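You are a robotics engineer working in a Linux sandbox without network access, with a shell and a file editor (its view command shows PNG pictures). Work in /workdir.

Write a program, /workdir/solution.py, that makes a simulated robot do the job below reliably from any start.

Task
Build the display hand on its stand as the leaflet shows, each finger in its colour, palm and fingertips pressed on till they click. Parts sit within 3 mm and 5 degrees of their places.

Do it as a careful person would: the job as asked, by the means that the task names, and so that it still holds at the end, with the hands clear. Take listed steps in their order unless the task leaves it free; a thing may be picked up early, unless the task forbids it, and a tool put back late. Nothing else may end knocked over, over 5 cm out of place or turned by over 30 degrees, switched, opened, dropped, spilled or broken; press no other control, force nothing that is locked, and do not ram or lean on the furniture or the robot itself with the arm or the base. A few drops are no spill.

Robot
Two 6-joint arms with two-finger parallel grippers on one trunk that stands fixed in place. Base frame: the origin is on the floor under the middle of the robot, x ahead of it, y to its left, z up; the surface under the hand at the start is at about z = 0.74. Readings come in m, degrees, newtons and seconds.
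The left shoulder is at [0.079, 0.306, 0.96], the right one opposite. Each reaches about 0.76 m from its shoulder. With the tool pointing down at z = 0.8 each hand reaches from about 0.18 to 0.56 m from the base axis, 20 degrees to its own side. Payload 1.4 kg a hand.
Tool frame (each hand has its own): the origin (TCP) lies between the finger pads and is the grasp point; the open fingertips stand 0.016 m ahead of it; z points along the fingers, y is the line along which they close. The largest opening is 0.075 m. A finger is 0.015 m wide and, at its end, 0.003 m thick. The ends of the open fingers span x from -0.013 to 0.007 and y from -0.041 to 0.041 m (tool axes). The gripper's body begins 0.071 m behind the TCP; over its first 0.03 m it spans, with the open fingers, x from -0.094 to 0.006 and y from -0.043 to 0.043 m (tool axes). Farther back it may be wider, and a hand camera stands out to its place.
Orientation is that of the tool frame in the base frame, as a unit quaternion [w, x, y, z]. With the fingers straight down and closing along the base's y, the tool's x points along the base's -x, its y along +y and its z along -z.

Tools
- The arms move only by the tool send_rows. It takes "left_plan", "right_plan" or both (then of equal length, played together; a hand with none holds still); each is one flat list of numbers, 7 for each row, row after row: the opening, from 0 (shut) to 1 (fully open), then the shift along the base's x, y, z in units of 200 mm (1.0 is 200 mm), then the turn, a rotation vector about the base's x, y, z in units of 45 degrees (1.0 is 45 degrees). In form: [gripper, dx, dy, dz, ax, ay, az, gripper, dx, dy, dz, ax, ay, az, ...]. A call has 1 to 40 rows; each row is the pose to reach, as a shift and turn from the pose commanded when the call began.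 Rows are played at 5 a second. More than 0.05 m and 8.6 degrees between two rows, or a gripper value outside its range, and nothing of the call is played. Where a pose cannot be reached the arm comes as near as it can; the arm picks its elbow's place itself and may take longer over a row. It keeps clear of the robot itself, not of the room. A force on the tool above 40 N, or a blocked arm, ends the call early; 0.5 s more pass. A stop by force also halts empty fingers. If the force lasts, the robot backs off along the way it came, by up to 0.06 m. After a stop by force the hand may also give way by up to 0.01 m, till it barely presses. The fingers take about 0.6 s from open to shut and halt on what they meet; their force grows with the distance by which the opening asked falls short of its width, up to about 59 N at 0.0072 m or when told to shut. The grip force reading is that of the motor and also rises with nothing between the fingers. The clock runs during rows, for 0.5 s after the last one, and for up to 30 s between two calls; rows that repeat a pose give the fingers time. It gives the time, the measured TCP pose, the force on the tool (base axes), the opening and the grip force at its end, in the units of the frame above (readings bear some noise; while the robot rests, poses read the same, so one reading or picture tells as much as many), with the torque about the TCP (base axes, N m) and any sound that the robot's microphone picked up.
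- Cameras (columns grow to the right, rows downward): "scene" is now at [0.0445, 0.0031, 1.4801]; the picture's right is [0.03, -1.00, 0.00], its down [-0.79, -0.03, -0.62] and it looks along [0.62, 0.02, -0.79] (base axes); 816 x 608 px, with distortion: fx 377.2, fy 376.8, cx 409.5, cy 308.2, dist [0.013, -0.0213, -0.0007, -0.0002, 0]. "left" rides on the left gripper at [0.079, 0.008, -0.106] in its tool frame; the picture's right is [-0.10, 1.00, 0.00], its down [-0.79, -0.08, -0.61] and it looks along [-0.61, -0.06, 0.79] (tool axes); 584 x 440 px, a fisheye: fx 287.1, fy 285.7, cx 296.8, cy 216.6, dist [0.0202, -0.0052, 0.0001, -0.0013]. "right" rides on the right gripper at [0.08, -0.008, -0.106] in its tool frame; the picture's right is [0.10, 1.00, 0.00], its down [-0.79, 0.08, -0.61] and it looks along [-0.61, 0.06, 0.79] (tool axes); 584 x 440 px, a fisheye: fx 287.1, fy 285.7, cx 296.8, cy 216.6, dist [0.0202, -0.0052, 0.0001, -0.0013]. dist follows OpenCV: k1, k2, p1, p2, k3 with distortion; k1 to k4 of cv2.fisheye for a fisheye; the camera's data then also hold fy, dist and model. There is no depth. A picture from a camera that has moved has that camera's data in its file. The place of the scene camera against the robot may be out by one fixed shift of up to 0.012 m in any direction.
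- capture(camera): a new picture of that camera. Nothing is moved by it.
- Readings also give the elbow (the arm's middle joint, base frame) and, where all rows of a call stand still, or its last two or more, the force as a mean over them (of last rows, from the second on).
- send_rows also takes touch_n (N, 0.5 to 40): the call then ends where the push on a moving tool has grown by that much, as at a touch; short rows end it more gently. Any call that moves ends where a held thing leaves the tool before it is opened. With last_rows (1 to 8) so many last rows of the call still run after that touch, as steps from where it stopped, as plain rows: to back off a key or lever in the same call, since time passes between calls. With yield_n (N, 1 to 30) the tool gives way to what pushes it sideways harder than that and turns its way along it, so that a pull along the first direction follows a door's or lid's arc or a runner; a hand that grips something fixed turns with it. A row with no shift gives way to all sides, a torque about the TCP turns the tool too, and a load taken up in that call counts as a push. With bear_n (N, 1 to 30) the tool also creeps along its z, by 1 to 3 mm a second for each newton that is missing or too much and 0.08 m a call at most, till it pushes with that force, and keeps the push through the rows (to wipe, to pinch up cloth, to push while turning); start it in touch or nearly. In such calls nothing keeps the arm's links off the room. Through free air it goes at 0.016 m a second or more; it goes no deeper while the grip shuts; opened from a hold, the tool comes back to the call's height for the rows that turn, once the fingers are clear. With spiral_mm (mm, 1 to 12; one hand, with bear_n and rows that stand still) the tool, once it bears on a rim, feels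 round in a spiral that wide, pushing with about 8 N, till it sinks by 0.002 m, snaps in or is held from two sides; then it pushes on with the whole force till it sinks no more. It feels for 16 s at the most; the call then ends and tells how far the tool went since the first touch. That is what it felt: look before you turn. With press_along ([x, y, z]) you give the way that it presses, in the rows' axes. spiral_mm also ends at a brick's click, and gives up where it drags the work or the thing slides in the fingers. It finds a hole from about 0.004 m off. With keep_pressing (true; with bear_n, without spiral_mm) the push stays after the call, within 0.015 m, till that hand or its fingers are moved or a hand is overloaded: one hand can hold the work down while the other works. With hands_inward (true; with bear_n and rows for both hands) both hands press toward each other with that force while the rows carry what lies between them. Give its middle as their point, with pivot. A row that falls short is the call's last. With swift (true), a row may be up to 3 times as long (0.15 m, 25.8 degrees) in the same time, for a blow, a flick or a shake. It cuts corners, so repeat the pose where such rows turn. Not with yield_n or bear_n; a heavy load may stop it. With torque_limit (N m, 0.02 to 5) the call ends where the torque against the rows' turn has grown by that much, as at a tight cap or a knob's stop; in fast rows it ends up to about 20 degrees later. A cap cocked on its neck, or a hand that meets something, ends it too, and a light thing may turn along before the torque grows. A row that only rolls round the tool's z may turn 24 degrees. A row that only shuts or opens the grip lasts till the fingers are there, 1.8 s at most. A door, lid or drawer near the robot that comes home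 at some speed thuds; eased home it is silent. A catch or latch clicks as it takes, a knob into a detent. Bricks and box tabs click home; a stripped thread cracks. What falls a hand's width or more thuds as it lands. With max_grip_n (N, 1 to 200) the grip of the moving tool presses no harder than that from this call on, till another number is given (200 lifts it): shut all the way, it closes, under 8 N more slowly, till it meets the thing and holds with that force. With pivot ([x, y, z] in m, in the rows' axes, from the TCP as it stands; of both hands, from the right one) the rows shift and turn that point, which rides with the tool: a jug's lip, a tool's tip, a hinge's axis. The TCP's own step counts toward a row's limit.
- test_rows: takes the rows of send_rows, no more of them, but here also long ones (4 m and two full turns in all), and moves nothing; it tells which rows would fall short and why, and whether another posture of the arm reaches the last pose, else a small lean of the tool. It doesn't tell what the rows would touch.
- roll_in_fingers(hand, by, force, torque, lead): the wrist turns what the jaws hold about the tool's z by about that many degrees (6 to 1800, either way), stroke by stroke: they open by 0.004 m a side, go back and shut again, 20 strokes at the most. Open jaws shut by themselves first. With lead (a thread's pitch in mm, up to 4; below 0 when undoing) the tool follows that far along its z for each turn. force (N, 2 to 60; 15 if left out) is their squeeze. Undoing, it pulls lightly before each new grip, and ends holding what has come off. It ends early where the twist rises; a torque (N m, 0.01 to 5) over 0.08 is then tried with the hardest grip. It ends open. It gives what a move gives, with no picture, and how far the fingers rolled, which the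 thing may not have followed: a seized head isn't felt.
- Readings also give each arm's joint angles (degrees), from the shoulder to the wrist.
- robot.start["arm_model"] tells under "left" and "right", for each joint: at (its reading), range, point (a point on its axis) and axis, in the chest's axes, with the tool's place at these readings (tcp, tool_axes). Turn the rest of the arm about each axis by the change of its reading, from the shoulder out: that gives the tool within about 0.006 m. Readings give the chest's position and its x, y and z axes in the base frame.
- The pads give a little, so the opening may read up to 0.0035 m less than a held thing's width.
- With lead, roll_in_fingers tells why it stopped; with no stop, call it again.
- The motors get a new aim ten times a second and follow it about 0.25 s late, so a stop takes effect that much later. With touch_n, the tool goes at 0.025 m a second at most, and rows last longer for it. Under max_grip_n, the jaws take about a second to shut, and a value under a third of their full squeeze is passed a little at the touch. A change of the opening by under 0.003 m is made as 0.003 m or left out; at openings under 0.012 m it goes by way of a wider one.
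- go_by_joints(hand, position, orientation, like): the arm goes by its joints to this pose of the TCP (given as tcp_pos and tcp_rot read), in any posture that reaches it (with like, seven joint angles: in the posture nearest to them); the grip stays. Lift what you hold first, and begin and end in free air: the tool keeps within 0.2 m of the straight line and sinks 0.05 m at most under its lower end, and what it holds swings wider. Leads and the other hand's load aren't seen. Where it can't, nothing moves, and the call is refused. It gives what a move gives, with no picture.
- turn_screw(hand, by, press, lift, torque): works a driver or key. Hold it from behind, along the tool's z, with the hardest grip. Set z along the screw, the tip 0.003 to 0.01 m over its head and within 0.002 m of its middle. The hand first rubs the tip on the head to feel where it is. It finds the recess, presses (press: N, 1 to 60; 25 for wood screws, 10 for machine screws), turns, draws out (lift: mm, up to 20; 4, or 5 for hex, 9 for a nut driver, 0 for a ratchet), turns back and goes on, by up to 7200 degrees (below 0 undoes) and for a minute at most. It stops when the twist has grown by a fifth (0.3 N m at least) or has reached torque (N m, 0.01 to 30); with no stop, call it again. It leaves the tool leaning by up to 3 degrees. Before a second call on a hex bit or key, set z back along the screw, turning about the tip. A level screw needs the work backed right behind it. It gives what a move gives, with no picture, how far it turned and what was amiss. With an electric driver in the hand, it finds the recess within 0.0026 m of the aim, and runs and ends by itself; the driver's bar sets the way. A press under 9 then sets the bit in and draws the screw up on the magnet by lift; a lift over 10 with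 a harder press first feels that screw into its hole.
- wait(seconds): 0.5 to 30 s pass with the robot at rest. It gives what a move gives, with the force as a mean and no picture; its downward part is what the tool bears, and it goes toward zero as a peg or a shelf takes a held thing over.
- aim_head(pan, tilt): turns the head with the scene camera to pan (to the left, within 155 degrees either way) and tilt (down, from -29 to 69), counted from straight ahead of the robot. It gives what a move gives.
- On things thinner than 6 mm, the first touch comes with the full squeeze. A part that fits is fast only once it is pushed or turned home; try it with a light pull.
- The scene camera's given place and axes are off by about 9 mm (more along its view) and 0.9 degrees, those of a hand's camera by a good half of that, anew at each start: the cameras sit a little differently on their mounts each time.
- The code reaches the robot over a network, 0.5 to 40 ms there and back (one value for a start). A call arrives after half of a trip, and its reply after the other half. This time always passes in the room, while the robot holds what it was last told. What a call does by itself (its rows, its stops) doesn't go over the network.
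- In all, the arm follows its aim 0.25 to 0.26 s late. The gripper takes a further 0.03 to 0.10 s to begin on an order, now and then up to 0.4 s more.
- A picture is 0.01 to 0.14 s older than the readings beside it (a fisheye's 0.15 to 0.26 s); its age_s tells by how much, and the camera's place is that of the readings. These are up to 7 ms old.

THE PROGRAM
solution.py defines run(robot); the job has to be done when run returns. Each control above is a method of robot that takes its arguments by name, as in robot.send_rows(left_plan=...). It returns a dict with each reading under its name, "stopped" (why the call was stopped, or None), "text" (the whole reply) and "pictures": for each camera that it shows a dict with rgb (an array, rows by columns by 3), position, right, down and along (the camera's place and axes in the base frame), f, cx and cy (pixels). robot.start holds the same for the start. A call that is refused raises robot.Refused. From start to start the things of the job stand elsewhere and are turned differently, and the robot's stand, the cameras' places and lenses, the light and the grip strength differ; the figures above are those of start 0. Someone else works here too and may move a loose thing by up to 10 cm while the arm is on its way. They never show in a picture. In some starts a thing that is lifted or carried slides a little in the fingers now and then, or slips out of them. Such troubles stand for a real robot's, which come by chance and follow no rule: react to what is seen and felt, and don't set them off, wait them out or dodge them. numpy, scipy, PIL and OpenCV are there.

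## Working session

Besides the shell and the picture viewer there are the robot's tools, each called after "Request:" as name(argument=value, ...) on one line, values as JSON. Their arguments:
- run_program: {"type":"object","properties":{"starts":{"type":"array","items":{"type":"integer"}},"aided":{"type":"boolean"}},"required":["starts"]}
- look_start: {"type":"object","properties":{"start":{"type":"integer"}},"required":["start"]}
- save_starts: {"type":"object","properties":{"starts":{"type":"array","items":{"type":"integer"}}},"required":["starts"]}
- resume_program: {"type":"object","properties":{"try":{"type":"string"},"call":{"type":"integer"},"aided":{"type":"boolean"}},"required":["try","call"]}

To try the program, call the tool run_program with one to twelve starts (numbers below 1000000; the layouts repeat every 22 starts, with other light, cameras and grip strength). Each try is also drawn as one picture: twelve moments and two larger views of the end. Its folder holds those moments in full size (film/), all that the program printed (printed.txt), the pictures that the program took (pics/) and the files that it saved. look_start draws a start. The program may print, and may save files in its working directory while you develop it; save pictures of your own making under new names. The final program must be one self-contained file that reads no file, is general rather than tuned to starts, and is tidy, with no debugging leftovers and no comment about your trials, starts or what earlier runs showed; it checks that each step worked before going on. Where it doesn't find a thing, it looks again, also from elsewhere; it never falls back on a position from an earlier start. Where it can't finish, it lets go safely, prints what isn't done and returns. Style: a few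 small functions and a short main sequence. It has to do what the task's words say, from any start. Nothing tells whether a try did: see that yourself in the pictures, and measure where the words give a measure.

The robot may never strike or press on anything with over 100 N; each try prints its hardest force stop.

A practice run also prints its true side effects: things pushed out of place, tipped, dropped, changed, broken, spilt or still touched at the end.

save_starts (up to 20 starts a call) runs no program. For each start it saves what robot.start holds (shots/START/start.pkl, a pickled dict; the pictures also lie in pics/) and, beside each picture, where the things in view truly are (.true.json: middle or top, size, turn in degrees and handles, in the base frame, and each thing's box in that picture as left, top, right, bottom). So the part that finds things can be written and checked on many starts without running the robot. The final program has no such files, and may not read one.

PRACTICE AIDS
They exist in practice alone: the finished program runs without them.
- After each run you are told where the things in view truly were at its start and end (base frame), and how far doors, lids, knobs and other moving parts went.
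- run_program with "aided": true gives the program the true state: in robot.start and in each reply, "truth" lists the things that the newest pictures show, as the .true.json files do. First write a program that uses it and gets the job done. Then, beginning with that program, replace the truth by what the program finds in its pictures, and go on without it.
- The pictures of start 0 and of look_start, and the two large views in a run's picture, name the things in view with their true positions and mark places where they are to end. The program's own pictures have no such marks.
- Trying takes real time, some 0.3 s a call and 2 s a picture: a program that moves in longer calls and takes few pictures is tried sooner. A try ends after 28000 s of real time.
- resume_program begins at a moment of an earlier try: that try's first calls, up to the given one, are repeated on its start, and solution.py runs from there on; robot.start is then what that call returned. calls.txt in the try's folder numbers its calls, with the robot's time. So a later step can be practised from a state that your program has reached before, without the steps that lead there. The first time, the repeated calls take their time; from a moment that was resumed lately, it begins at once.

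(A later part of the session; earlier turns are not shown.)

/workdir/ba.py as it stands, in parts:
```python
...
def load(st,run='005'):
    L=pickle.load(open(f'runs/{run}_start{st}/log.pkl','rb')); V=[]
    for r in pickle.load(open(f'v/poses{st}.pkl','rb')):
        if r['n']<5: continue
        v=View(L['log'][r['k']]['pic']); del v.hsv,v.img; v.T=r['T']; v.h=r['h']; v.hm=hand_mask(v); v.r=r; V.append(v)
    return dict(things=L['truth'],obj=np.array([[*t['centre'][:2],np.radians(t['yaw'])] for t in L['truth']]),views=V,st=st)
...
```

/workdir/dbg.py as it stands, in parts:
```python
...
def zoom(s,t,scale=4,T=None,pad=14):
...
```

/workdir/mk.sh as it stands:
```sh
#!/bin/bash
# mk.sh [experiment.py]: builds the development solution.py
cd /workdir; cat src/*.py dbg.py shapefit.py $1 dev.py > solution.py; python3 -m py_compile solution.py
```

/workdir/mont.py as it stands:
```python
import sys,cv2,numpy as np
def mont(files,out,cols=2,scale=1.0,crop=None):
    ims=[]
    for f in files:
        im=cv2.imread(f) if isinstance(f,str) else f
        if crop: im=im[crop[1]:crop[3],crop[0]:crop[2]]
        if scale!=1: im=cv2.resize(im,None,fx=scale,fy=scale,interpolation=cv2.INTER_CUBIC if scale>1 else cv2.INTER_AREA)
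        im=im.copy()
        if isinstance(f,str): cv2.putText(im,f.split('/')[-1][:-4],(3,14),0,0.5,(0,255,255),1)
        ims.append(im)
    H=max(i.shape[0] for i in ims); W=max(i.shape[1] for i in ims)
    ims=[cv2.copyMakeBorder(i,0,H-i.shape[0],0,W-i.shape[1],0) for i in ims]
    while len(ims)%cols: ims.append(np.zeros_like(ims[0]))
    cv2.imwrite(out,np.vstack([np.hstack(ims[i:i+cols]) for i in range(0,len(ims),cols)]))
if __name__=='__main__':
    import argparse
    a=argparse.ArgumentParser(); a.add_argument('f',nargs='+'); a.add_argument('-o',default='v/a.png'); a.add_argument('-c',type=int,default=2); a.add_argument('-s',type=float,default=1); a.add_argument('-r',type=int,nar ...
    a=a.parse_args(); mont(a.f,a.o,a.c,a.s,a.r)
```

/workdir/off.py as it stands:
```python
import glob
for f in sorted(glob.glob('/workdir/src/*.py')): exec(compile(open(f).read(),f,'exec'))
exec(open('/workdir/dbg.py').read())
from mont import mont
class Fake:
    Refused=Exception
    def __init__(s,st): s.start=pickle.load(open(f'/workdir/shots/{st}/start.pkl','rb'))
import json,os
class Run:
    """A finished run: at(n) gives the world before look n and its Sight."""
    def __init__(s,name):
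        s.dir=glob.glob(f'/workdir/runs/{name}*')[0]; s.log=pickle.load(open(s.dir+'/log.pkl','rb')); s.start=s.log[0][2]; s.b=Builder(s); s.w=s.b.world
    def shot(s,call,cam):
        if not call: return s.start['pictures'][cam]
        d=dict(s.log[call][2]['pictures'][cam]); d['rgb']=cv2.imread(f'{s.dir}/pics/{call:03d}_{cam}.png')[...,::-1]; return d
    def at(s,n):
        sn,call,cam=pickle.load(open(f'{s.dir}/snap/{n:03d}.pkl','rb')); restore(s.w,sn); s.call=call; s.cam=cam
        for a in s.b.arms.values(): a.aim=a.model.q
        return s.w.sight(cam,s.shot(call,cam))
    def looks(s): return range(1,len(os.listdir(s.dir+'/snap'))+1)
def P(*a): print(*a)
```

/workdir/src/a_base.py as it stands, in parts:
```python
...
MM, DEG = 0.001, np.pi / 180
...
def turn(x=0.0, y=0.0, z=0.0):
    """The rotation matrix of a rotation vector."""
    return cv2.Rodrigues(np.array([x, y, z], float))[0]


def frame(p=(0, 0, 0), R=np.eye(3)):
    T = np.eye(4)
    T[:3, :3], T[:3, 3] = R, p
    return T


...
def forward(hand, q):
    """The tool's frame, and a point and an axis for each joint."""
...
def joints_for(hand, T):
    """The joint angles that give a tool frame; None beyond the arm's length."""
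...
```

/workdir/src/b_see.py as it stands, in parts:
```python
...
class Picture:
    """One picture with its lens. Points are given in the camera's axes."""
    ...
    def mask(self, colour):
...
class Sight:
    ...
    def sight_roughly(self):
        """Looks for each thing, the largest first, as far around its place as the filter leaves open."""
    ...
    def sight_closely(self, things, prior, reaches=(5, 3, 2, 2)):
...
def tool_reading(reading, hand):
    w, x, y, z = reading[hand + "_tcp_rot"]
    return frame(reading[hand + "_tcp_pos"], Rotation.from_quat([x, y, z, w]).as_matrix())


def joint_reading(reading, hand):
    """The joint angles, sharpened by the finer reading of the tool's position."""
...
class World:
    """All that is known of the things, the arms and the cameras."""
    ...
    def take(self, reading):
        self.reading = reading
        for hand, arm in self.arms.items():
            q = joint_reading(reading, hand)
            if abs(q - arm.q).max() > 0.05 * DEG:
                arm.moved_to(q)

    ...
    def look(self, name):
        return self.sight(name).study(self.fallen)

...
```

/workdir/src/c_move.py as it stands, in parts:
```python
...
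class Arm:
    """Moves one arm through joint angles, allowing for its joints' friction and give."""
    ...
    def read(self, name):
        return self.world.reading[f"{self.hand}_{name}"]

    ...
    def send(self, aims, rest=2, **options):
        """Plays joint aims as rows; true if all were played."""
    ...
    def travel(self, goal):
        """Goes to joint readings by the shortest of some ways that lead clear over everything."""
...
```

```bash
cd /workdir && python3 - <<'EOF'
p='off.py'; s=open(p).read()
s=s.replace("d['rgb']=cv2.imread(f'{s.dir}/pics/{call:03d}_{cam}.png')[...,::-1]; return d","k=sum(e[0]=='capture' for e in s.log[:call]); d['rgb']=cv2.imread(sorted(glob.glob(f'{s.dir}/pics/*.png'),key=lambda f:int(os.path.basename(f).split('_')[0]))[3+k])[...,::-1]; return d")
open(p,'w').write(s)
EOF
head -12 runs/012_start0/calls.txt | cut -c1-150; sed -n '11,200p' runs/012_start0/out.txt | cut -c1-200 | grep -v '^  File\|^    ~\|^    [a-z]*[.(:]'
cat > t18.py <<'EOF'
exec(open('off.py').read())
R=Run('012'); s=R.at(13); p=s.picture; h,sa,v=p.hsv
ims=[np.clip(p.rgb[...,::-1]*255,0,255).astype(np.uint8)]+[cv2.cvtColor((np.clip(m,0,1)*255).astype(np.uint8),cv2.COLOR_GRAY2BGR) for m in (p.mask('dark'),p.mask('teal'))]
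mont(ims,'v/a.png',3,.8)
for y in range(40,260,20): print(y,*['%.2f/%.2f'%(v[y,x],sa[y,x]) for x in range(200,400,20)])
EOF
python3 t18.py
```

```text
1 5.3 s send_rows
2 8.6 s send_rows
3 8.6 s capture
4 12.4 s send_rows
5 12.4 s capture
6 15.5 s send_rows
7 15.5 s capture
8 19.4 s send_rows
9 19.4 s capture
10 22.7 s send_rows
11 22.7 s capture
12 27.4 s send_rows
cuff Grip(hand='right', x=0, lean=0, spin=None) cost 0.1 0.3 h 0 call 20
  look 11 call 22 r 4 min 0.90 d 0.9 0.14
  look 12 call 24 r 3 min 0.85 d 0.5 0.06
  width 0.0515
  look 13 call 28 r 8 min 0.50 d 1.3 0.31 held 0.00 d[0. 0. 0.] [0. 0. 0.] lost ['stand']
  look 14 call 30 r 7 min 0.46 d 0.4 0.12 held 0.00 d[0. 0. 0.] [0. 0. 0.] lost ['stand']
    shift [ 0.    0.39 -0.72  0.    0.13  0.  ] got [-0.01  0.06 -0.09 -0.33 -0.   -0.  ]
    shift [ 0.    0.    0.    0.    0.   -1.01] got [-0.03  0.29 -0.57  0.34  0.01 -0.89]
  look 15 call 33 r 7 min 0.50 d 0.5 0.08 held 0.00 d[0. 0. 0.] [0. 0. 0.] lost ['stand']
    shift [0.   1.25 0.   0.   0.   0.  ] got [ 0.06  1.24  0.27 -0.2   0.02 -0.1 ]
  dip h -6.1 [-1.14  1.01]
  in h -2.2 [-1.05  1.59] [2.2, 1.2, -0.4]
  end h 1.9 [0.09 0.87] [0.6, 0.5, 2.4]
  look 16 call 39 r 8 min 0.54 d 0.6 0.04 lost ['stand']
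  seated [-0.18  0.14  2.03] [-0.13 -0.17 -0.  ]
   true cuff [476. -42. 766.] yaw 27.0 tilt 0 z [754. 778.] | est-true [ 3.96 -6.58  0.18] tilt 0.2
   true stand [476. -42. 777.] yaw -95.0 tilt 0 z [740. 814.] | est-true [ 4.15 -6.38  0.15] tilt 0.0
wrist ring Grip(hand='right', x=0, lean=20, spin=None) cost 0.4 0.1 h 7 call 39
  look 17 call 41 r 10 min 0.55 d 1.4 0.16 lost ['stand']
  look 18 call 43 r 8 min 0.57 d 0.3 0.09 lost ['stand']
  width 0.0358
  look 19 call 47 r 8 min 0.65 d 1.2 0.14 held 0.85 d[-0.    0.06 -0.1 ] [0.04 0.37 0.05] lost ['stand']
  look 20 call 49 r 8 min 0.67 d 0.6 0.15 held 0.96 d[-0.01  0.01  0.06] [ 0.06 -0.05  0.01] lost ['stand']
    shift [ 0.    0.    0.   -0.47  0.    0.6 ] got [ 0.1   0.    0.21 -0.59  0.1   0.8 ]
  look 21 call 51 r 8 min 0.70 d 0.1 0.04 held 0.97 d[ 0.01 -0.    0.02] [ 0.06 -0.    0.09] lost ['stand']
    shift [0.   1.22 0.   0.   0.   0.  ] got [-0.1   0.89  0.12 -0.27 -0.1  -0.  ]
  dip h -2.7 [-0.65  0.19]
  in h -0.6 [-0.56  0.4 ] [0.6, 0.0, 0.1]
  end h 1.1 [-0.45 -0.77] [-0.4, -0.4, 1.1]
  look 22 call 57 r 8 min 0.73 d 0.3 0.03 lost ['stand']
Traceback (most recent call last):
<run_path>.Stuck: the wrist ring isn't in its place

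real 62 in calls 52 calls 57 looks 22
40 0.67/0.47 0.72/0.45 0.70/0.48 0.70/0.46 0.64/0.59 0.34/0.64 0.20/0.15 0.22/0.13 0.63/0.45 0.70/0.44
60 0.65/0.45 0.68/0.49 0.69/0.46 0.62/0.59 0.24/0.64 0.20/0.14 0.21/0.14 0.23/0.13 0.28/0.17 0.64/0.49
80 0.66/0.50 0.69/0.45 0.61/0.58 0.17/0.42 0.22/0.15 0.21/0.14 0.20/0.12 0.24/0.12 0.27/0.12 0.59/0.40
100 0.68/0.47 0.58/0.58 0.13/0.24 0.19/0.14 0.21/0.14 0.19/0.13 0.22/0.11 0.27/0.10 0.29/0.12 0.30/0.12
120 0.55/0.59 0.18/0.17 0.20/0.13 0.20/0.14 0.19/0.12 0.18/0.13 0.25/0.10 0.29/0.10 0.30/0.12 0.30/0.11
140 0.18/0.15 0.20/0.14 0.21/0.14 0.20/0.13 0.16/0.13 0.13/0.11 0.29/0.10 0.31/0.12 0.31/0.11 0.30/0.10
160 0.22/0.15 0.21/0.14 0.23/0.14 0.23/0.11 0.29/0.67 0.34/0.76 0.40/0.72 0.32/0.11 0.32/0.17 0.79/0.34
180 0.68/0.50 0.24/0.14 0.26/0.10 0.29/0.67 0.33/0.77 0.40/0.79 0.43/0.76 0.45/0.68 0.82/0.36 0.78/0.44
200 0.78/0.45 0.78/0.45 0.17/0.39 0.30/0.81 0.33/0.80 0.34/0.85 0.34/0.86 0.44/0.74 0.80/0.44 0.82/0.36
220 0.80/0.46 0.73/0.38 0.20/0.32 0.28/0.82 0.18/0.65 0.05/0.70 0.27/0.82 0.27/0.90 0.11/0.39 0.79/0.41
240 0.68/0.37 0.20/0.38 0.25/0.37 0.34/0.20 0.23/0.49 0.19/0.46 0.12/0.78 0.75/0.40 0.14/0.47 0.20/0.49
```

View /workdir/v/a.png

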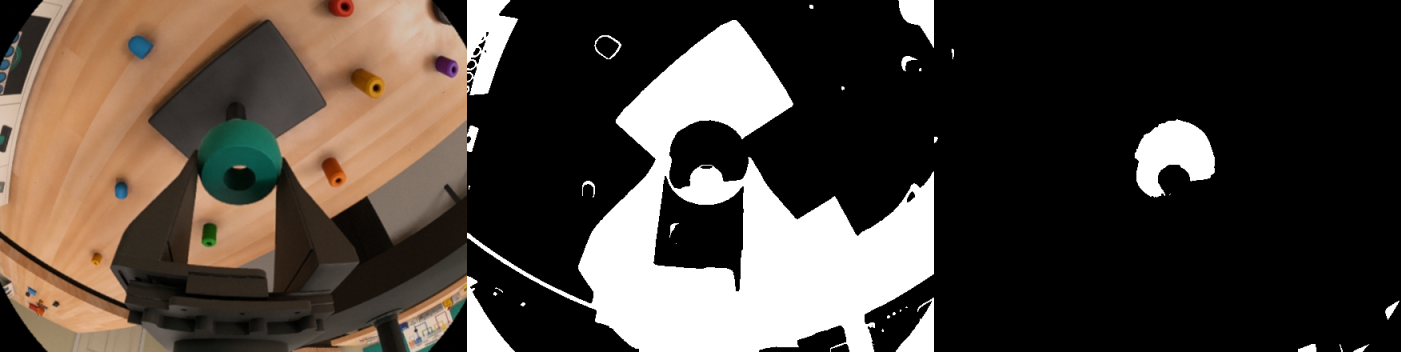

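```bash
cd /workdir && cat > t18.py <<'EOF'
exec(open('off.py').read())
R=Run('012'); s=R.at(13); w=R.w
m=Picture.match
def match(p,c,uv,n,r):
    o=m(p,c,uv,n,r); print(c,len(uv),'reach %.1f'%r,'%.2f'%o[0],o[1]); return o
Picture.match=match
f=s.sight_roughly(); Picture.match=m
s=R.at(13); prior=w.belief.x.copy(),w.belief.P.copy(); f=s.sight_roughly(); s.sight_closely(f,prior); print({t.name:round(v,2) for t,v in s.fits.items()})
mont([zoom(s,w.things['stand'],3),zoom(s,w.things['cuff'],5)],'v/a.png',2,.9)
EOF
python3 t18.py
```

```text
dark 153 reach 5.7 1.00 [1.6 1.6]
teal 114 reach 10.1 0.62 [1.89 1.89]
yellow 46 reach 4.8 0.59 [1.82 2.02]
orange 41 reach 3.1 1.00 [-0.09 -0.09]
blue 36 reach 6.0 0.96 [0.01 1.01]
green 25 reach 2.9 0.68 [-0.17  1.33]
red 19 reach 3.8 1.00 [-0.31  0.38]
purple 12 reach 2.9 0.92 [2.15 1.15]
blue 24 reach 3.5 0.58 [ 0.54 -0.96]
yellow 20 reach 3.5 0.54 [-0.53 -1.03]
{'stand': np.float64(0.39), 'cuff': np.float64(0.38), 'long yellow segment': np.float64(0.49), 'long orange segment': np.float64(0.93), 'fingertip 4': np.float64(0.91), 'long green segment': np.float64(0.53), 'short red segment': np.float64(0.9), 'long purple segment': np.float64(0.7), 'fingertip 3': np.float64(0.84), 'short yellow segment': np.float64(0.56)}
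```

View /workdir/v/a.png

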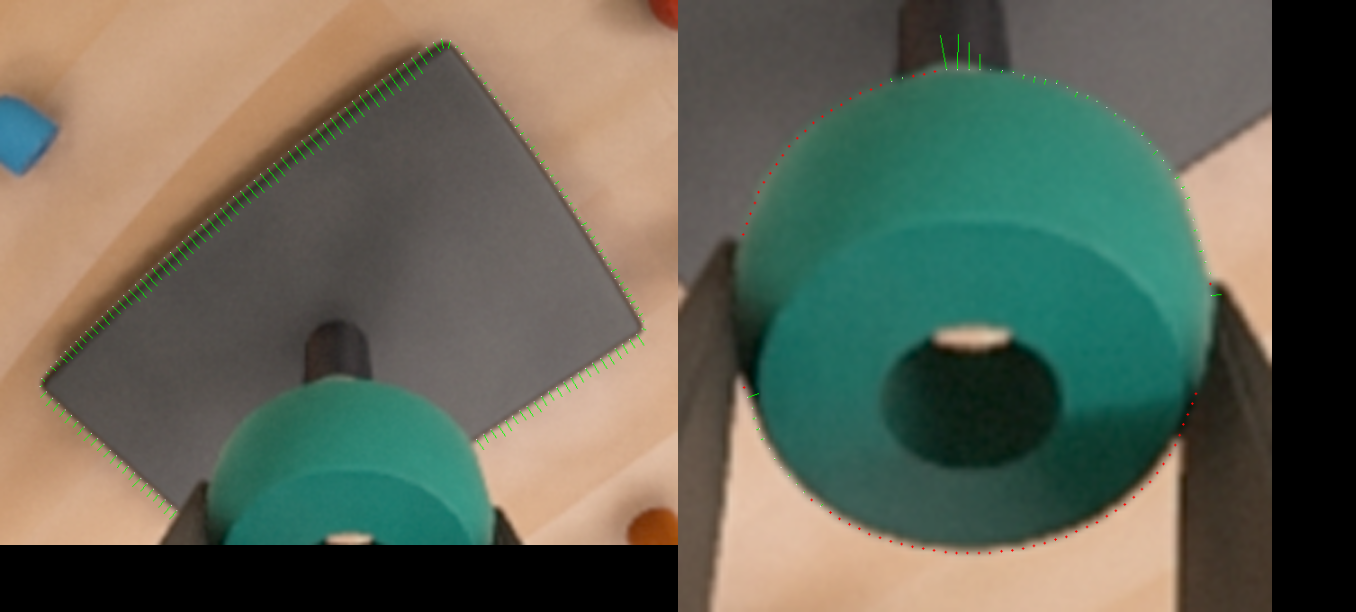

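```bash
cd /workdir && cat > t19.py <<'EOF'
exec(open('off.py').read())
for name in ('010','012'):
  log=pickle.load(open(glob.glob(f'runs/{name}*')[0]+'/log.pkl','rb')); h='right'; cmd=forward(h,joint_reading(log[0][2],h))[0]; q0=joint_reading(log[0][2],h)
  for k,(n,kw,r) in enumerate(log):
    if n!='send_rows' or h+'_plan' not in kw: continue
    row=np.array(kw[h+'_plan'][-6:]); old=joints_for(h,cmd); cmd=frame(cmd[:3,3]+row[:3]*.2,turn(*row[3:]*45*DEG)@cmd[:3,:3]); q=joint_reading(r,h); T,Pn,A=forward(h,q)
    F=r.get(h+'_mean force',r[h+'_wrist_force']); tau=np.hstack([np.cross(A,T[:3,3]-Pn),A])@np.r_[F,r[h+'_ft_torque']]; qc=joints_for(h,cmd)
    if name=='012' and k>20 or name=='010' and 20<k<32: print(k,'dcmd',((qc-old)/DEG).round(1),'gap',(qc-q)/DEG,'tau',-tau)
    q0=q
print(log[31][2]['text'])
EOF
python3 t19.py | sed 's/  */ /g'
```

```text
21 dcmd [ 0.2 0.2 -0.2 0.2 0.2 0.2] gap [ 0.11 0.49 -0.56 0.53 0.13 0.27] tau [ 0.17 -0.11 -0.22 -0.13 -0.01 0.07]
22 dcmd [ 0.2 0.2 -0.2 0.2 0.2 0.2] gap [ 0.18 0.37 -0.45 0.25 0.34 0.27] tau [ 0.1 -0.4 -1.27 -0.94 -0.03 0. ]
23 dcmd [-1. -1. 1. -1. -1. -1.] gap [-0.27 -0.55 0.56 -0.53 -0.38 -0.32] tau [-0.27 0.19 0.86 0.68 0.07 0.02]
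24 dcmd [-1. -1. 1. -1. -1. -1.] gap [-0.27 -0.43 0.34 -0.46 -0.68 -0.23] tau [-0.01 0.14 0.72 0.59 -0.01 0.02]
25 dcmd [ 1. 1. -1. 1. 1. 1.] gap [ 0.15 0.41 -0.34 0.15 0.02 0.48] tau [ 0.28 -0.3 -0.88 -0.64 -0.14 0.03]
26 dcmd [ 1. 1. -1. 1. 1. 1.] gap [ 0.14 0.4 -0.53 0.45 0.32 0.28] tau [ 0.1 -0.33 -0.98 -0.71 -0.01 0.03]
27 dcmd [-2. -2. 2. -2. -2. -2.] gap [-0.17 -0.35 0.08 -0.11 -0.38 0.08] tau [-0.03 0.63 1.73 1.22 -0.01 0. ]
28 dcmd [ 2. 2. -2. 2. 2. 2.] gap [ 0.42 0.75 -0.89 0.63 0.63 0.57] tau [ 0.19 -0.15 -0.75 -0.59 -0.04 0. ]
29 dcmd [ 0.5 0.5 -0.5 0.5 0.5 0.5] gap [ 0.09 0.27 -0.33 0.37 0.14 0.37] tau [ 0.06 -0.31 -0.78 -0.56 -0.01 0.02]
31 dcmd [ 0.5 0.5 -0.5 0.5 0.5 0.5] gap [ 0.13 0.23 -0.25 0.17 0.22 0.18] tau [ 0.02 -0.52 -1.22 -0.85 0.02 0.01]
21 dcmd [ 48.2 29.3 -18.1 -16.6 -3.4 39.2] gap [ 0.02 0.45 -0.46 -0.15 -0.11 0.45] tau [-0.15 -0.77 -1.71 -1.28 0.04 -0. ]
23 dcmd [ 0.2 3.3 3.3 -7.1 0.6 0.3] gap [ 0.13 0.47 0.08 -0.12 0.32 0.34] tau [-0.07 0.19 -0.16 -0.27 0.01 0.06]
25 dcmd [0. 0. 0. 0. 0. 0.] gap [ 0.13 0.45 -0.05 -0.04 0.22 0.14] tau [ 0.19 0.42 0.07 -0.13 -0.05 -0.01]
26 dcmd [-0.4 -5.2 -3.2 7.6 -0. -0.4] gap [-0.06 -0.35 -0.37 0.5 -0.01 0.01] tau [-0.05 -0.28 0.16 0.37 0.02 -0.02]
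27 dcmd [-12. 10.2 -26.9 18.7 -0.3 -92.6] gap [-0.12 0.57 -0.17 0.08 0.13 0.13] tau [ 0.22 -0.97 -1.54 -1.27 0.07 -0.21]
29 dcmd [-0.2 -1.2 2.7 -3.2 0.5 0.6] gap [-0.17 -0.09 -0.53 0.29 0.27 0.2 ] tau [-0.22 0.05 0.48 0.56 0.11 0.09]
31 dcmd [ 0.1 0.9 -0.7 -0.1 0.1 -0.1] gap [-0.09 0.75 -1.16 0.51 0.4 0.15] tau [-0.29 0.12 -0.16 -0.29 0.11 -0.01]
32 dcmd [ 0. -0.3 0.4 -0.2 -0.2 -1.4] gap [-0.02 0.17 -0.15 -0.02 0.23 -0.31] tau [-0.09 0.06 0.22 0.23 0.03 0.01]
34 dcmd [ 0. 1.5 0. 0. -0.1 0.2] gap [-0.07 0.44 -0.39 0.2 0.12 -0.06] tau [ 0.29 -1.03 -1.51 -1.15 0.06 -0.2 ]
35 dcmd [ 0.3 -1.3 3.6 -4. -0. 1.3] gap [ 0.08 -0.55 0.16 -0.37 0.23 0.19] tau [-0.08 0.36 1.13 1.08 -0.06 0.26]
36 dcmd [ 0.2 4. 4.8 -8. 0.2 -0.5] gap [ 0.14 0.48 0.63 -0.85 0.3 -0.24] tau [ 0.18 0.87 0.15 -0.34 -0.05 -0.06]
37 dcmd [0. 0. 0. 0. 0. 0.] gap [ 0.09 0.47 0.33 -0.35 0.18 -0.14] tau [ 0.06 0.58 0.69 0.41 -0.07 0.1 ]
38 dcmd [ -0.4 -5. -11.6 15.4 -0. -0.2] gap [-0.05 -0.04 -0.78 0.6 0.15 0.05] tau [-0.37 0.28 0.73 0.73 0.1 0.11]
40 dcmd [-36.5 -32.6 70.8 -56.5 0.8 96.5] gap [-0.32 -0.38 0.03 0.1 -0.14 0.5 ] tau [-0.2 0.16 1.05 0.75 0.13 0.01]
42 dcmd [-0.1 7. 2.3 -9.4 -0.4 -0. ] gap [-0.23 0.21 0.4 -0.53 -0.26 0.14] tau [-0.24 0.31 -0.01 -0.13 0.06 0.01]
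44 dcmd [0. 0. 0. 0. 0. 0.] gap [-0.21 0.26 0.18 -0.12 -0.17 0.15] tau [-0.08 0.31 0.26 0.11 0.01 0.02]
45 dcmd [-0.1 -7.5 -3.1 9.8 -0. -0.1] gap [-0.27 -0.26 -0.57 0.59 -0.2 0.08] tau [-0.06 -0.58 -0.41 -0.05 0.03 0. ]
46 dcmd [ 32.9 24.5 -52.2 32.7 11.1 33.6] gap [-0.07 0.75 -0.78 0.5 -0.01 0.22] tau [ 0.01 -0.51 -1.2 -0.99 -0.02 0.11]
48 dcmd [ 0.5 -1.4 4. -4.5 0.6 0.3] gap [ 0.15 -0.27 -0.23 0.05 0.29 0.39] tau [-0.06 0.35 1.01 0.81 0.03 -0.07]
50 dcmd [-0.1 0.1 0.1 -0.8 -0.1 0.6] gap [-0.01 -0.18 -0.37 -0.15 0.05 0.2 ] tau [ 0.33 -0.38 0.08 0.28 -0.12 0.03]
52 dcmd [ 0. 1.7 0.1 0.1 -0. -0.1] gap [ 0.09 0.68 -0.36 0.17 0.1 0.15] tau [-0.08 0.22 -0.21 -0.34 -0.02 0.04]
53 dcmd [ 0. 0.3 2.5 -3.3 -0.5 -1.3] gap [ 0.09 0.26 0.34 -0.33 -0.07 -0.21] tau [-0.14 0.54 0.65 0.35 -0. -0.02]
54 dcmd [ 0.1 1.2 1.5 -2.7 0.5 0. ] gap [ 0.16 0.76 -0.26 0. 0.15 -0.07] tau [-0.17 0.47 0.27 0.03 0.04 -0.02]
55 dcmd [0. 0. 0. 0. 0. 0.] gap [ 0.13 0.26 -0. -0.34 0.16 -0.08] tau [ 0.14 -0.25 -0.84 -0.71 -0.05 0.11]
56 dcmd [-0.4 -4. -6.2 9.8 -0. -0.1] gap [-0.04 -0.61 0.01 0.1 0.12 -0.03] tau [-0.14 -0.68 -0.51 -0.15 0.08 0. ]
t: 56.8
left_tcp_pos: [0.1336, 0.5778, 1.0194]
left_tcp_rot: [0.136, -0.601, 0.781, 0.104]
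left_wrist_force: [0.9, 0.7, 0.1]
left_ft_torque: [0.02, 0.04, 0.03]
left_width: 0.075
left_finger_force: 0.2
left_joint angles: [-75.2, -4.7, 0.0, 99.9, 65.1, 90.0, 0.0]
left_elbow: [0.06, 0.2988, 1.2231]
right_tcp_pos: [0.4807, -0.0442, 0.8446]
right_tcp_rot: [0.023, 0.905, -0.424, 0.017]
right_wrist_force: [-1.2, -0.1, 0.6]
right_ft_torque: [0.0, 0.06, 0.03]
right_width: 0.0515
right_finger_force: 58.7
right_joint angles: [37.4, 57.1, 0.0, 51.4, 72.8, 93.0, -92.3]
right_elbow: [0.252, -0.153, 1.1029]
right joints allow a turn about the tool's z of: [30.0, -20.0]
chest position: [-0.0, 0.0001, 0.96]
chest axes: [[1.0, 0.0, 0.0], [0.0, 1.0, 0.0], [0.0, 0.0, 1.0]]
head pan, tilt: [2.0, 51.9]
```

```bash
cd /workdir && cat > e3.py <<'EOF'
def EXPERIMENT(robot):
    VERB[0]=0
    w=World(robot); a=Arm(robot,w,'right'); w.look('scene')
    q0=np.radians([0,50,55,68,3,-60]); a.travel(q0); base=a.aim.copy()
    rng=np.random.default_rng(0); steps=[(0,.9,-.9,0,0,0),(0,1.3,0,0,0,0),(0,-1,1,0,0,0),(0,0,-1,0,0,0),(0,0,0,1,0,0),(0,1,-2,1,0,0),(0,0,1.5,0,0,0),(0,0,0,-1,0,0)]
    for mode in 'wr':
      a.send([base+np.radians([0,-3,3,0,0,0])]); a.send([base],4)
      for d in steps:
        a.send([a.aim+np.radians(d)],0); o=[(a.aim-joint_reading(w.reading,'right'))[1:4]/DEG]
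        for k in range(3):
            if mode=='w': w.take(robot.wait(seconds=.5))
            else: a.send([a.aim],0)
            o.append((a.aim-joint_reading(w.reading,'right'))[1:4]/DEG)
        P(mode,d[1:4],*o)
EOF
./mk.sh e3.py
```

```text
(no output)
```

Request:
run_program(starts=[0], aided=true)

```text
start 0: the program ran to its end; ended at 63 s after 70 calls; force stops 0; side effects: none; picture: runs/013_start0/film.png
truly, at the start (base frame, m): hand stand middle [0.476, -0.042, 0.777], turned -95.0 degrees; cuff middle [0.325, 0.005, 0.752], turned -53.0 degrees; wrist ring middle [0.423, -0.303, 0.747], turned 41.0 degrees; long finger segment middle [0.346, -0.074, 0.757], turned 131.0 degrees; long finger segment middle [0.562, -0.266, 0.755], turned -97.0 degrees; short finger segment middle [0.488, -0.18, 0.749], turned 12.0 degrees; long finger segment middle [0.416, -0.158, 0.758], turned -103.0 degrees; short finger segment middle [0.46, 0.37, 0.751], turned -42.0 degrees; long finger segment middle [0.369, 0.114, 0.756], turned -92.0 degrees; short finger segment middle [0.421, -0.418, 0.749], turned 13.0 degrees; long finger segment middle [0.366, -0.266, 0.752], turned -19.0 degrees; short finger segment middle [0.427, 0.234, 0.747], turned -82.0 degrees; palm middle [0.629, -0.149, 0.809], turned -69.0 degrees; fingertip middle [0.36, 0.375, 0.749], turned -177.0 degrees; fingertip middle [0.506, 0.138, 0.749], turned -61.0 degrees; fingertip middle [0.442, 0.131, 0.749], turned 160.0 degrees
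truly, at the end (base frame, m): hand stand middle [0.476, -0.042, 0.777], turned -95.0 degrees; cuff middle [0.325, 0.005, 0.752], turned -53.0 degrees; wrist ring middle [0.423, -0.303, 0.747], turned 41.0 degrees; long finger segment middle [0.346, -0.074, 0.757], turned 131.0 degrees; long finger segment middle [0.562, -0.266, 0.755], turned -97.0 degrees; short finger segment middle [0.488, -0.18, 0.749], turned 12.0 degrees; long finger segment middle [0.416, -0.158, 0.758], turned -103.0 degrees; short finger segment middle [0.46, 0.37, 0.751], turned -42.0 degrees; long finger segment middle [0.369, 0.114, 0.756], turned -92.0 degrees; short finger segment middle [0.421, -0.418, 0.749], turned 13.0 degrees; long finger segment middle [0.366, -0.266, 0.752], turned -19.0 degrees; short finger segment middle [0.427, 0.234, 0.747], turned -82.0 degrees; palm middle [0.629, -0.149, 0.809], turned -69.0 degrees; fingertip middle [0.36, 0.375, 0.749], turned -177.0 degrees; fingertip middle [0.506, 0.138, 0.749], turned -61.0 degrees; fingertip middle [0.442, 0.131, 0.749], turned 160.0 degrees
```

```bash
cd /workdir && cat runs/013_start0/out.txt | sed 's/  */ /g'
```

```text
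w (0.9, -0.9, 0) [ 0.23 -0.13 -0.31] [ 0.27 -0.16 -0.3 ] [ 0.27 -0.16 -0.3 ] [ 0.26 -0.15 -0.29]
w (1.3, 0, 0) [ 0.9 -0.65 0.29] [ 0.89 -0.65 0.3 ] [ 0.89 -0.65 0.3 ] [ 0.88 -0.65 0.3 ]
w (-1, 1, 0) [-0.08 -0.35 0.37] [-0.04 -0.36 0.4 ] [-0.04 -0.36 0.4 ] [-0.03 -0.36 0.4 ]
w (0, -1, 0) [ 0.03 -0.78 0.2 ] [ 0.03 -0.78 0.2 ] [ 0.03 -0.78 0.2 ] [ 0.03 -0.78 0.2 ]
w (0, 0, 1) [-0.01 -0.42 0.23] [ 0.04 -0.44 0.24] [ 0.04 -0.44 0.25] [ 0.05 -0.43 0.24]
w (1, -2, 1) [ 0.68 -0.54 0.31] [ 0.69 -0.54 0.3 ] [ 0.68 -0.54 0.31] [ 0.68 -0.54 0.31]
w (0, 1.5, 0) [ 0.32 -0.08 0.35] [ 0.37 -0.35 0.4 ] [ 0.37 -0.35 0.4 ] [ 0.37 -0.35 0.4 ]
w (0, 0, -1) [ 0.29 -0.13 -0.37] [ 0.31 -0.11 -0.37] [ 0.31 -0.11 -0.37] [ 0.28 -0.05 -0.41]
r (0.9, -0.9, 0) [ 0.57 -0.67 -0.12] [ 0.45 -0.39 -0.12] [ 0.45 -0.39 -0.12] [ 0.45 -0.39 -0.12]
r (1.3, 0, 0) [ 0.48 -0.35 0.29] [ 0.42 -0.35 0.27] [ 0.42 -0.35 0.27] [ 0.38 -0.35 0.3 ]
r (-1, 1, 0) [-0.4 -0.03 0.42] [-0.44 -0.04 0.43] [-0.44 -0.04 0.43] [-0.43 -0.03 0.42]
r (0, -1, 0) [-0.54 0.23 -0.21] [-0.51 0.26 -0.19] [-0.51 0.26 -0.19] [-0.51 0.26 -0.19]
r (0, 0, 1) [-0.38 0.05 0.08] [-0.37 0.06 0.08] [-0.37 0.06 0.08] [-0.36 0.06 0.08]
r (1, -2, 1) [ 0.39 -0.47 0.47] [ 0.39 -0.46 0.48] [ 0.39 -0.46 0.48] [ 0.39 -0.46 0.48]
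r (0, 1.5, 0) [ 0.37 -0.37 0.28] [ 0.3 -0.15 -0.01] [ 0.3 -0.14 0. ] [ 0.3 -0.14 0. ]
r (0, 0, -1) [ 0.22 0.08 -0.29] [ 0.19 0.06 -0.29] [ 0.18 0.07 -0.27] [ 0.18 0.07 -0.27]
real 21 in calls 19 calls 70 looks 1
```

```bash
cd /workdir && cat > e3.py <<'EOF'
def EXPERIMENT(robot):
    VERB[0]=0
    w=World(robot); a=Arm(robot,w,'right'); w.look('scene')
    q0=np.radians([0,50,55,68,3,-60]); a.travel(q0); base=a.aim.copy()
    steps=[(0,.9,-.9,0,0,0),(0,1.3,0,0,0,0),(0,-1,1,0,0,0),(0,0,-1,0,0,0),(0,0,0,1,0,0),(0,1,-2,1,0,0),(0,0,1.5,0,0,0),(0,0,0,-1,0,0),(1,0,0,0,0,0),(0,0,0,0,1,0),(0,0,0,0,0,1),(0,-5,0,0,0,0),(0,5,0,0,0,0),(0,-5,0,0,0,0),(0,2,0,0,0,0),(0,2,0,0,0,0)]
    q=base
    for d in [(0,)*6]+steps:
        q=q+np.radians(d); T=forward('right',q)[0]; x,y,z,s=Rotation.from_matrix(T[:3,:3]).as_quat(); t=w.reading['t']
        like=np.insert(q/DEG+(0,0,0,0,90,0),2,0)
        try: w.take(robot.go_by_joints(hand='right',position=[float(v) for v in T[:3,3]],orientation=[float(v) for v in (s,x,y,z)],like=[float(v) for v in like]))
        except robot.Refused as e: P('refused',e); continue
        P(d,(q-joint_reading(w.reading,'right'))/DEG,'%.1f'%(w.reading['t']-t))
EOF
./mk.sh e3.py
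```

```text
(no output)
```

Request:
run_program(starts=[0], aided=true)

```text
start 0: the program ran to its end; ended at 17 s after 19 calls; force stops 0; side effects: none; picture: runs/014_start0/film.png
truly, at the start (base frame, m): hand stand middle [0.476, -0.042, 0.777], turned -95.0 degrees; cuff middle [0.325, 0.005, 0.752], turned -53.0 degrees; wrist ring middle [0.423, -0.303, 0.747], turned 41.0 degrees; long finger segment middle [0.346, -0.074, 0.757], turned 131.0 degrees; long finger segment middle [0.562, -0.266, 0.755], turned -97.0 degrees; short finger segment middle [0.488, -0.18, 0.749], turned 12.0 degrees; long finger segment middle [0.416, -0.158, 0.758], turned -103.0 degrees; short finger segment middle [0.46, 0.37, 0.751], turned -42.0 degrees; long finger segment middle [0.369, 0.114, 0.756], turned -92.0 degrees; short finger segment middle [0.421, -0.418, 0.749], turned 13.0 degrees; long finger segment middle [0.366, -0.266, 0.752], turned -19.0 degrees; short finger segment middle [0.427, 0.234, 0.747], turned -82.0 degrees; palm middle [0.629, -0.149, 0.809], turned -69.0 degrees; fingertip middle [0.36, 0.375, 0.749], turned -177.0 degrees; fingertip middle [0.506, 0.138, 0.749], turned -61.0 degrees; fingertip middle [0.442, 0.131, 0.749], turned 160.0 degrees
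truly, at the end (base frame, m): hand stand middle [0.476, -0.042, 0.777], turned -95.0 degrees; cuff middle [0.325, 0.005, 0.752], turned -53.0 degrees; wrist ring middle [0.423, -0.303, 0.747], turned 41.0 degrees; long finger segment middle [0.346, -0.074, 0.757], turned 131.0 degrees; long finger segment middle [0.562, -0.266, 0.755], turned -97.0 degrees; short finger segment middle [0.488, -0.18, 0.749], turned 12.0 degrees; long finger segment middle [0.416, -0.158, 0.758], turned -103.0 degrees; short finger segment middle [0.46, 0.37, 0.751], turned -42.0 degrees; long finger segment middle [0.369, 0.114, 0.756], turned -92.0 degrees; short finger segment middle [0.421, -0.418, 0.749], turned 13.0 degrees; long finger segment middle [0.366, -0.266, 0.752], turned -19.0 degrees; short finger segment middle [0.427, 0.234, 0.747], turned -82.0 degrees; palm middle [0.629, -0.149, 0.809], turned -69.0 degrees; fingertip middle [0.36, 0.375, 0.749], turned -177.0 degrees; fingertip middle [0.506, 0.138, 0.749], turned -61.0 degrees; fingertip middle [0.442, 0.131, 0.749], turned 160.0 degrees
```

```bash
cd /workdir && cat runs/014_start0/out.txt | sed 's/  */ /g' | cut -c1-200
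```

```text
(0, 0, 0, 0, 0, 0) [ 0.11 0.11 0.13 -0.5 0.16 -0.17] 0.7
(0, 0.9, -0.9, 0, 0, 0) [ 0.1 0.27 -0.05 -0.54 0.16 -0.17] 0.8
(0, 1.3, 0, 0, 0, 0) [ 0.09 0.46 -0.12 -0.01 0.17 0.04] 0.7
(0, -1, 1, 0, 0, 0) [ 0.17 -0.22 -0.24 0.16 0.17 0.03] 0.7
(0, 0, -1, 0, 0, 0) [ 0.15 -0.51 0.87 -0.74 0.17 0.03] 0.7
(0, 0, 0, 1, 0, 0) [ 0.27 -0.3 0.46 -0.35 0.17 0.03] 0.7
(0, 1, -2, 1, 0, 0) [ 0.06 0.07 0.48 -0.4 0.18 0.04] 0.8
(0, 0, 1.5, 0, 0, 0) [ 0.26 0.07 -0.14 0.16 0.17 0.03] 0.7
(0, 0, 0, -1, 0, 0) [ 0.03 0.05 -0.15 -0.03 0.19 0.03] 0.7
(1, 0, 0, 0, 0, 0) [ 0.2 -0.12 0.47 -0.33 0.19 0.03] 0.8
(0, 0, 0, 0, 1, 0) [ 0.34 0.04 0.14 -0.03 0.49 0.13] 0.7
(0, 0, 0, 0, 0, 1) [ 0.08 -0.02 0.07 -0.02 0.07 0.04] 0.7
(0, -5, 0, 0, 0, 0) [ 0.08 -0.52 0.14 0.03 0.07 0.03] 0.8
(0, 5, 0, 0, 0, 0) [ 0.15 0.9 -0.16 -0.08 0.07 0.03] 0.8
(0, -5, 0, 0, 0, 0) [ 0.1 -0.45 0.12 -0.08 0.07 0.03] 0.7
(0, 2, 0, 0, 0, 0) [ 0.06 0.72 0.05 -0.08 0.07 0.03] 0.7
(0, 2, 0, 0, 0, 0) [ 0.1 0.37 0.02 -0.08 0.06 0.03] 0.8
real 8 in calls 7 calls 19 looks 1
```

```bash
cd /workdir && cat > t19.py <<'EOF'
exec(open('off.py').read())
log=pickle.load(open(glob.glob(f'runs/014*')[0]+'/log.pkl','rb')); h='right'
for k,(n,kw,r) in enumerate(log):
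    if n!='go_by_joints': continue
    qc=np.delete(kw['like'],2)-(0,0,0,0,90,0); raw=np.delete(r[h+'_joint angles'],2)-(0,0,0,0,90,0); T=tool_reading(r,h); qq=joints_for(h,T)/DEG
    print(k,(qc-raw)[1:4],(qc-qq)[1:4],'pos err',(np.array(kw['position'])-T[:3,3])/MM,'fk-read',(forward(h,raw*DEG)[0]-T)[:3,3]/MM,r[h+'_wrist_force'],r[h+'_ft_torque'],r[h+'_elbow'])
EOF
python3 t19.py | sed 's/  */ /g'
```

```text
3 [ 0.09 0.15 -0.46] [ 0.14 0.09 -0.47] pos err [ 1.64 0.4 -1.32] fk-read [ 0.32 0.36 -0.13] [-3.0, 0.3, -0.4] [0.02, 0.0, -0.02] [0.283, -0.3, 1.129]
4 [ 0.29 -0.05 -0.56] [ 0.35 -0.21 -0.39] pos err [ 2.25 0.31 -1.74] fk-read [-0.05 0.26 0.16] [-3.0, 0.2, -0.2] [0.05, 0.01, -0.04] [0.2851, -0.3004, 1.126]
5 [ 0.49 -0.15 -0.06] [ 0.28 0.21 -0.26] pos err [-0.16 0.31 -3. ] fk-read [-0.33 0.19 0.16] [1.5, -0.2, 0.3] [0.02, 0.05, 0.01] [0.2878, -0.3, 1.1219]
6 [-0.21 -0.25 0.14] [-0.18 -0.3 0.2 ] pos err [0.81 1. 2.94] fk-read [-0.13 0.04 0. ] [8.8, 0.6, 0.2] [-0.02, 0.0, 0.01] [0.287, -0.2999, 1.1228]
7 [-0.51 0.85 -0.76] [-0.5 0.85 -0.71] pos err [0.13 0.81 0.42] fk-read [-0.23 -0.16 -0.11] [-1.7, -0.1, -0.3] [0.0, -0.01, 0.04] [0.2882, -0.2999, 1.1221]
8 [-0.31 0.45 -0.36] [-0.27 0.42 -0.32] pos err [0.07 1.8 0.54] fk-read [-0.14 0. -0.12] [6.9, 0.5, 0.6] [0.02, 0.03, 0.0] [0.288, -0.2999, 1.123]
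9 [ 0.09 0.45 -0.46] [ 0.02 0.56 -0.44] pos err [-0.52 0.01 -2.5 ] fk-read [-0.45 -0.11 0.08] [-8.2, -1.2, -0.7] [-0.02, -0.03, 0.05] [0.2901, -0.3, 1.1209]
10 [ 0.09 -0.15 0.14] [ 0.12 -0.23 0.25] pos err [-0.02 1.69 0.21] fk-read [-0.14 -0.09 0.13] [2.7, 0.6, 2.4] [-0.01, 0.03, 0.02] [0.2889, -0.3, 1.121]
11 [ 0.09 -0.15 -0.06] [-0.04 -0. -0.15] pos err [ 0.64 -0.3 0.48] fk-read [-0.14 -0.42 0.41] [-6.2, -1.2, -0.5] [0.0, 0.0, 0.01] [0.29, -0.2989, 1.1209]
12 [-0.11 0.45 -0.36] [-0.36 0.91 -0.67] pos err [-0.42 1.13 -0.92] fk-read [-0.31 -0.67 0.04] [-5.4, 0.5, -0.5] [0.0, 0.0, 0.03] [0.29, -0.2959, 1.1201]
13 [ 0.09 0.15 -0.06] [ 0.01 0.15 -0.02] pos err [-0.45 1.48 -0.46] fk-read [-0.08 -0.35 0.53] [6.8, 0.3, 0.6] [0.02, 0.06, -0.02] [0.2902, -0.297, 1.1209]
14 [-0.01 0.05 -0.06] [-0.02 0.08 0. ] pos err [-0.21 0.55 -0.05] fk-read [-0.29 0.15 0.03] [-1.0, -0.2, -0.6] [0.02, 0.01, 0.03] [0.2899, -0.2959, 1.12]
15 [-0.51 0.15 0.04] [-0.54 0.19 -0.02] pos err [-0.21 0.47 3.62] fk-read [0.1 0.06 0.13] [-5.7, -1.3, -1.2] [-0.02, 0.0, 0.02] [0.276, -0.2959, 1.136]
16 [ 0.89 -0.15 -0.06] [ 1. -0.32 0.05] pos err [-0.21 1.05 -6.55] fk-read [ 0.1 -0.19 -0.1 ] [-1.6, 0.9, 0.2] [0.03, 0.05, -0.03] [0.287, -0.2959, 1.1239]
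17 [-0.41 0.15 -0.06] [-0.38 -0.01 0.02] pos err [0.29 0.67 3.22] fk-read [0.27 0.26 0.51] [6.9, -0.2, 1.8] [0.07, 0.05, 0.0] [0.2763, -0.296, 1.1369]
18 [ 0.69 0.05 -0.06] [ 0.76 0.01 -0.06] pos err [-0.6 0.33 -6.07] fk-read [ 0.04 -0.07 -0.3 ] [2.3, 0.0, 1.7] [0.01, 0.08, 0.02] [0.279, -0.296, 1.1342]
19 [ 0.39 0.05 -0.06] [ 0.42 -0.06 -0.03] pos err [-0.17 0.68 -2.98] fk-read [0.29 0.28 0.33] [-1.2, 0.4, 0.7] [0.02, 0.04, -0.02] [0.286, -0.296, 1.125]
```

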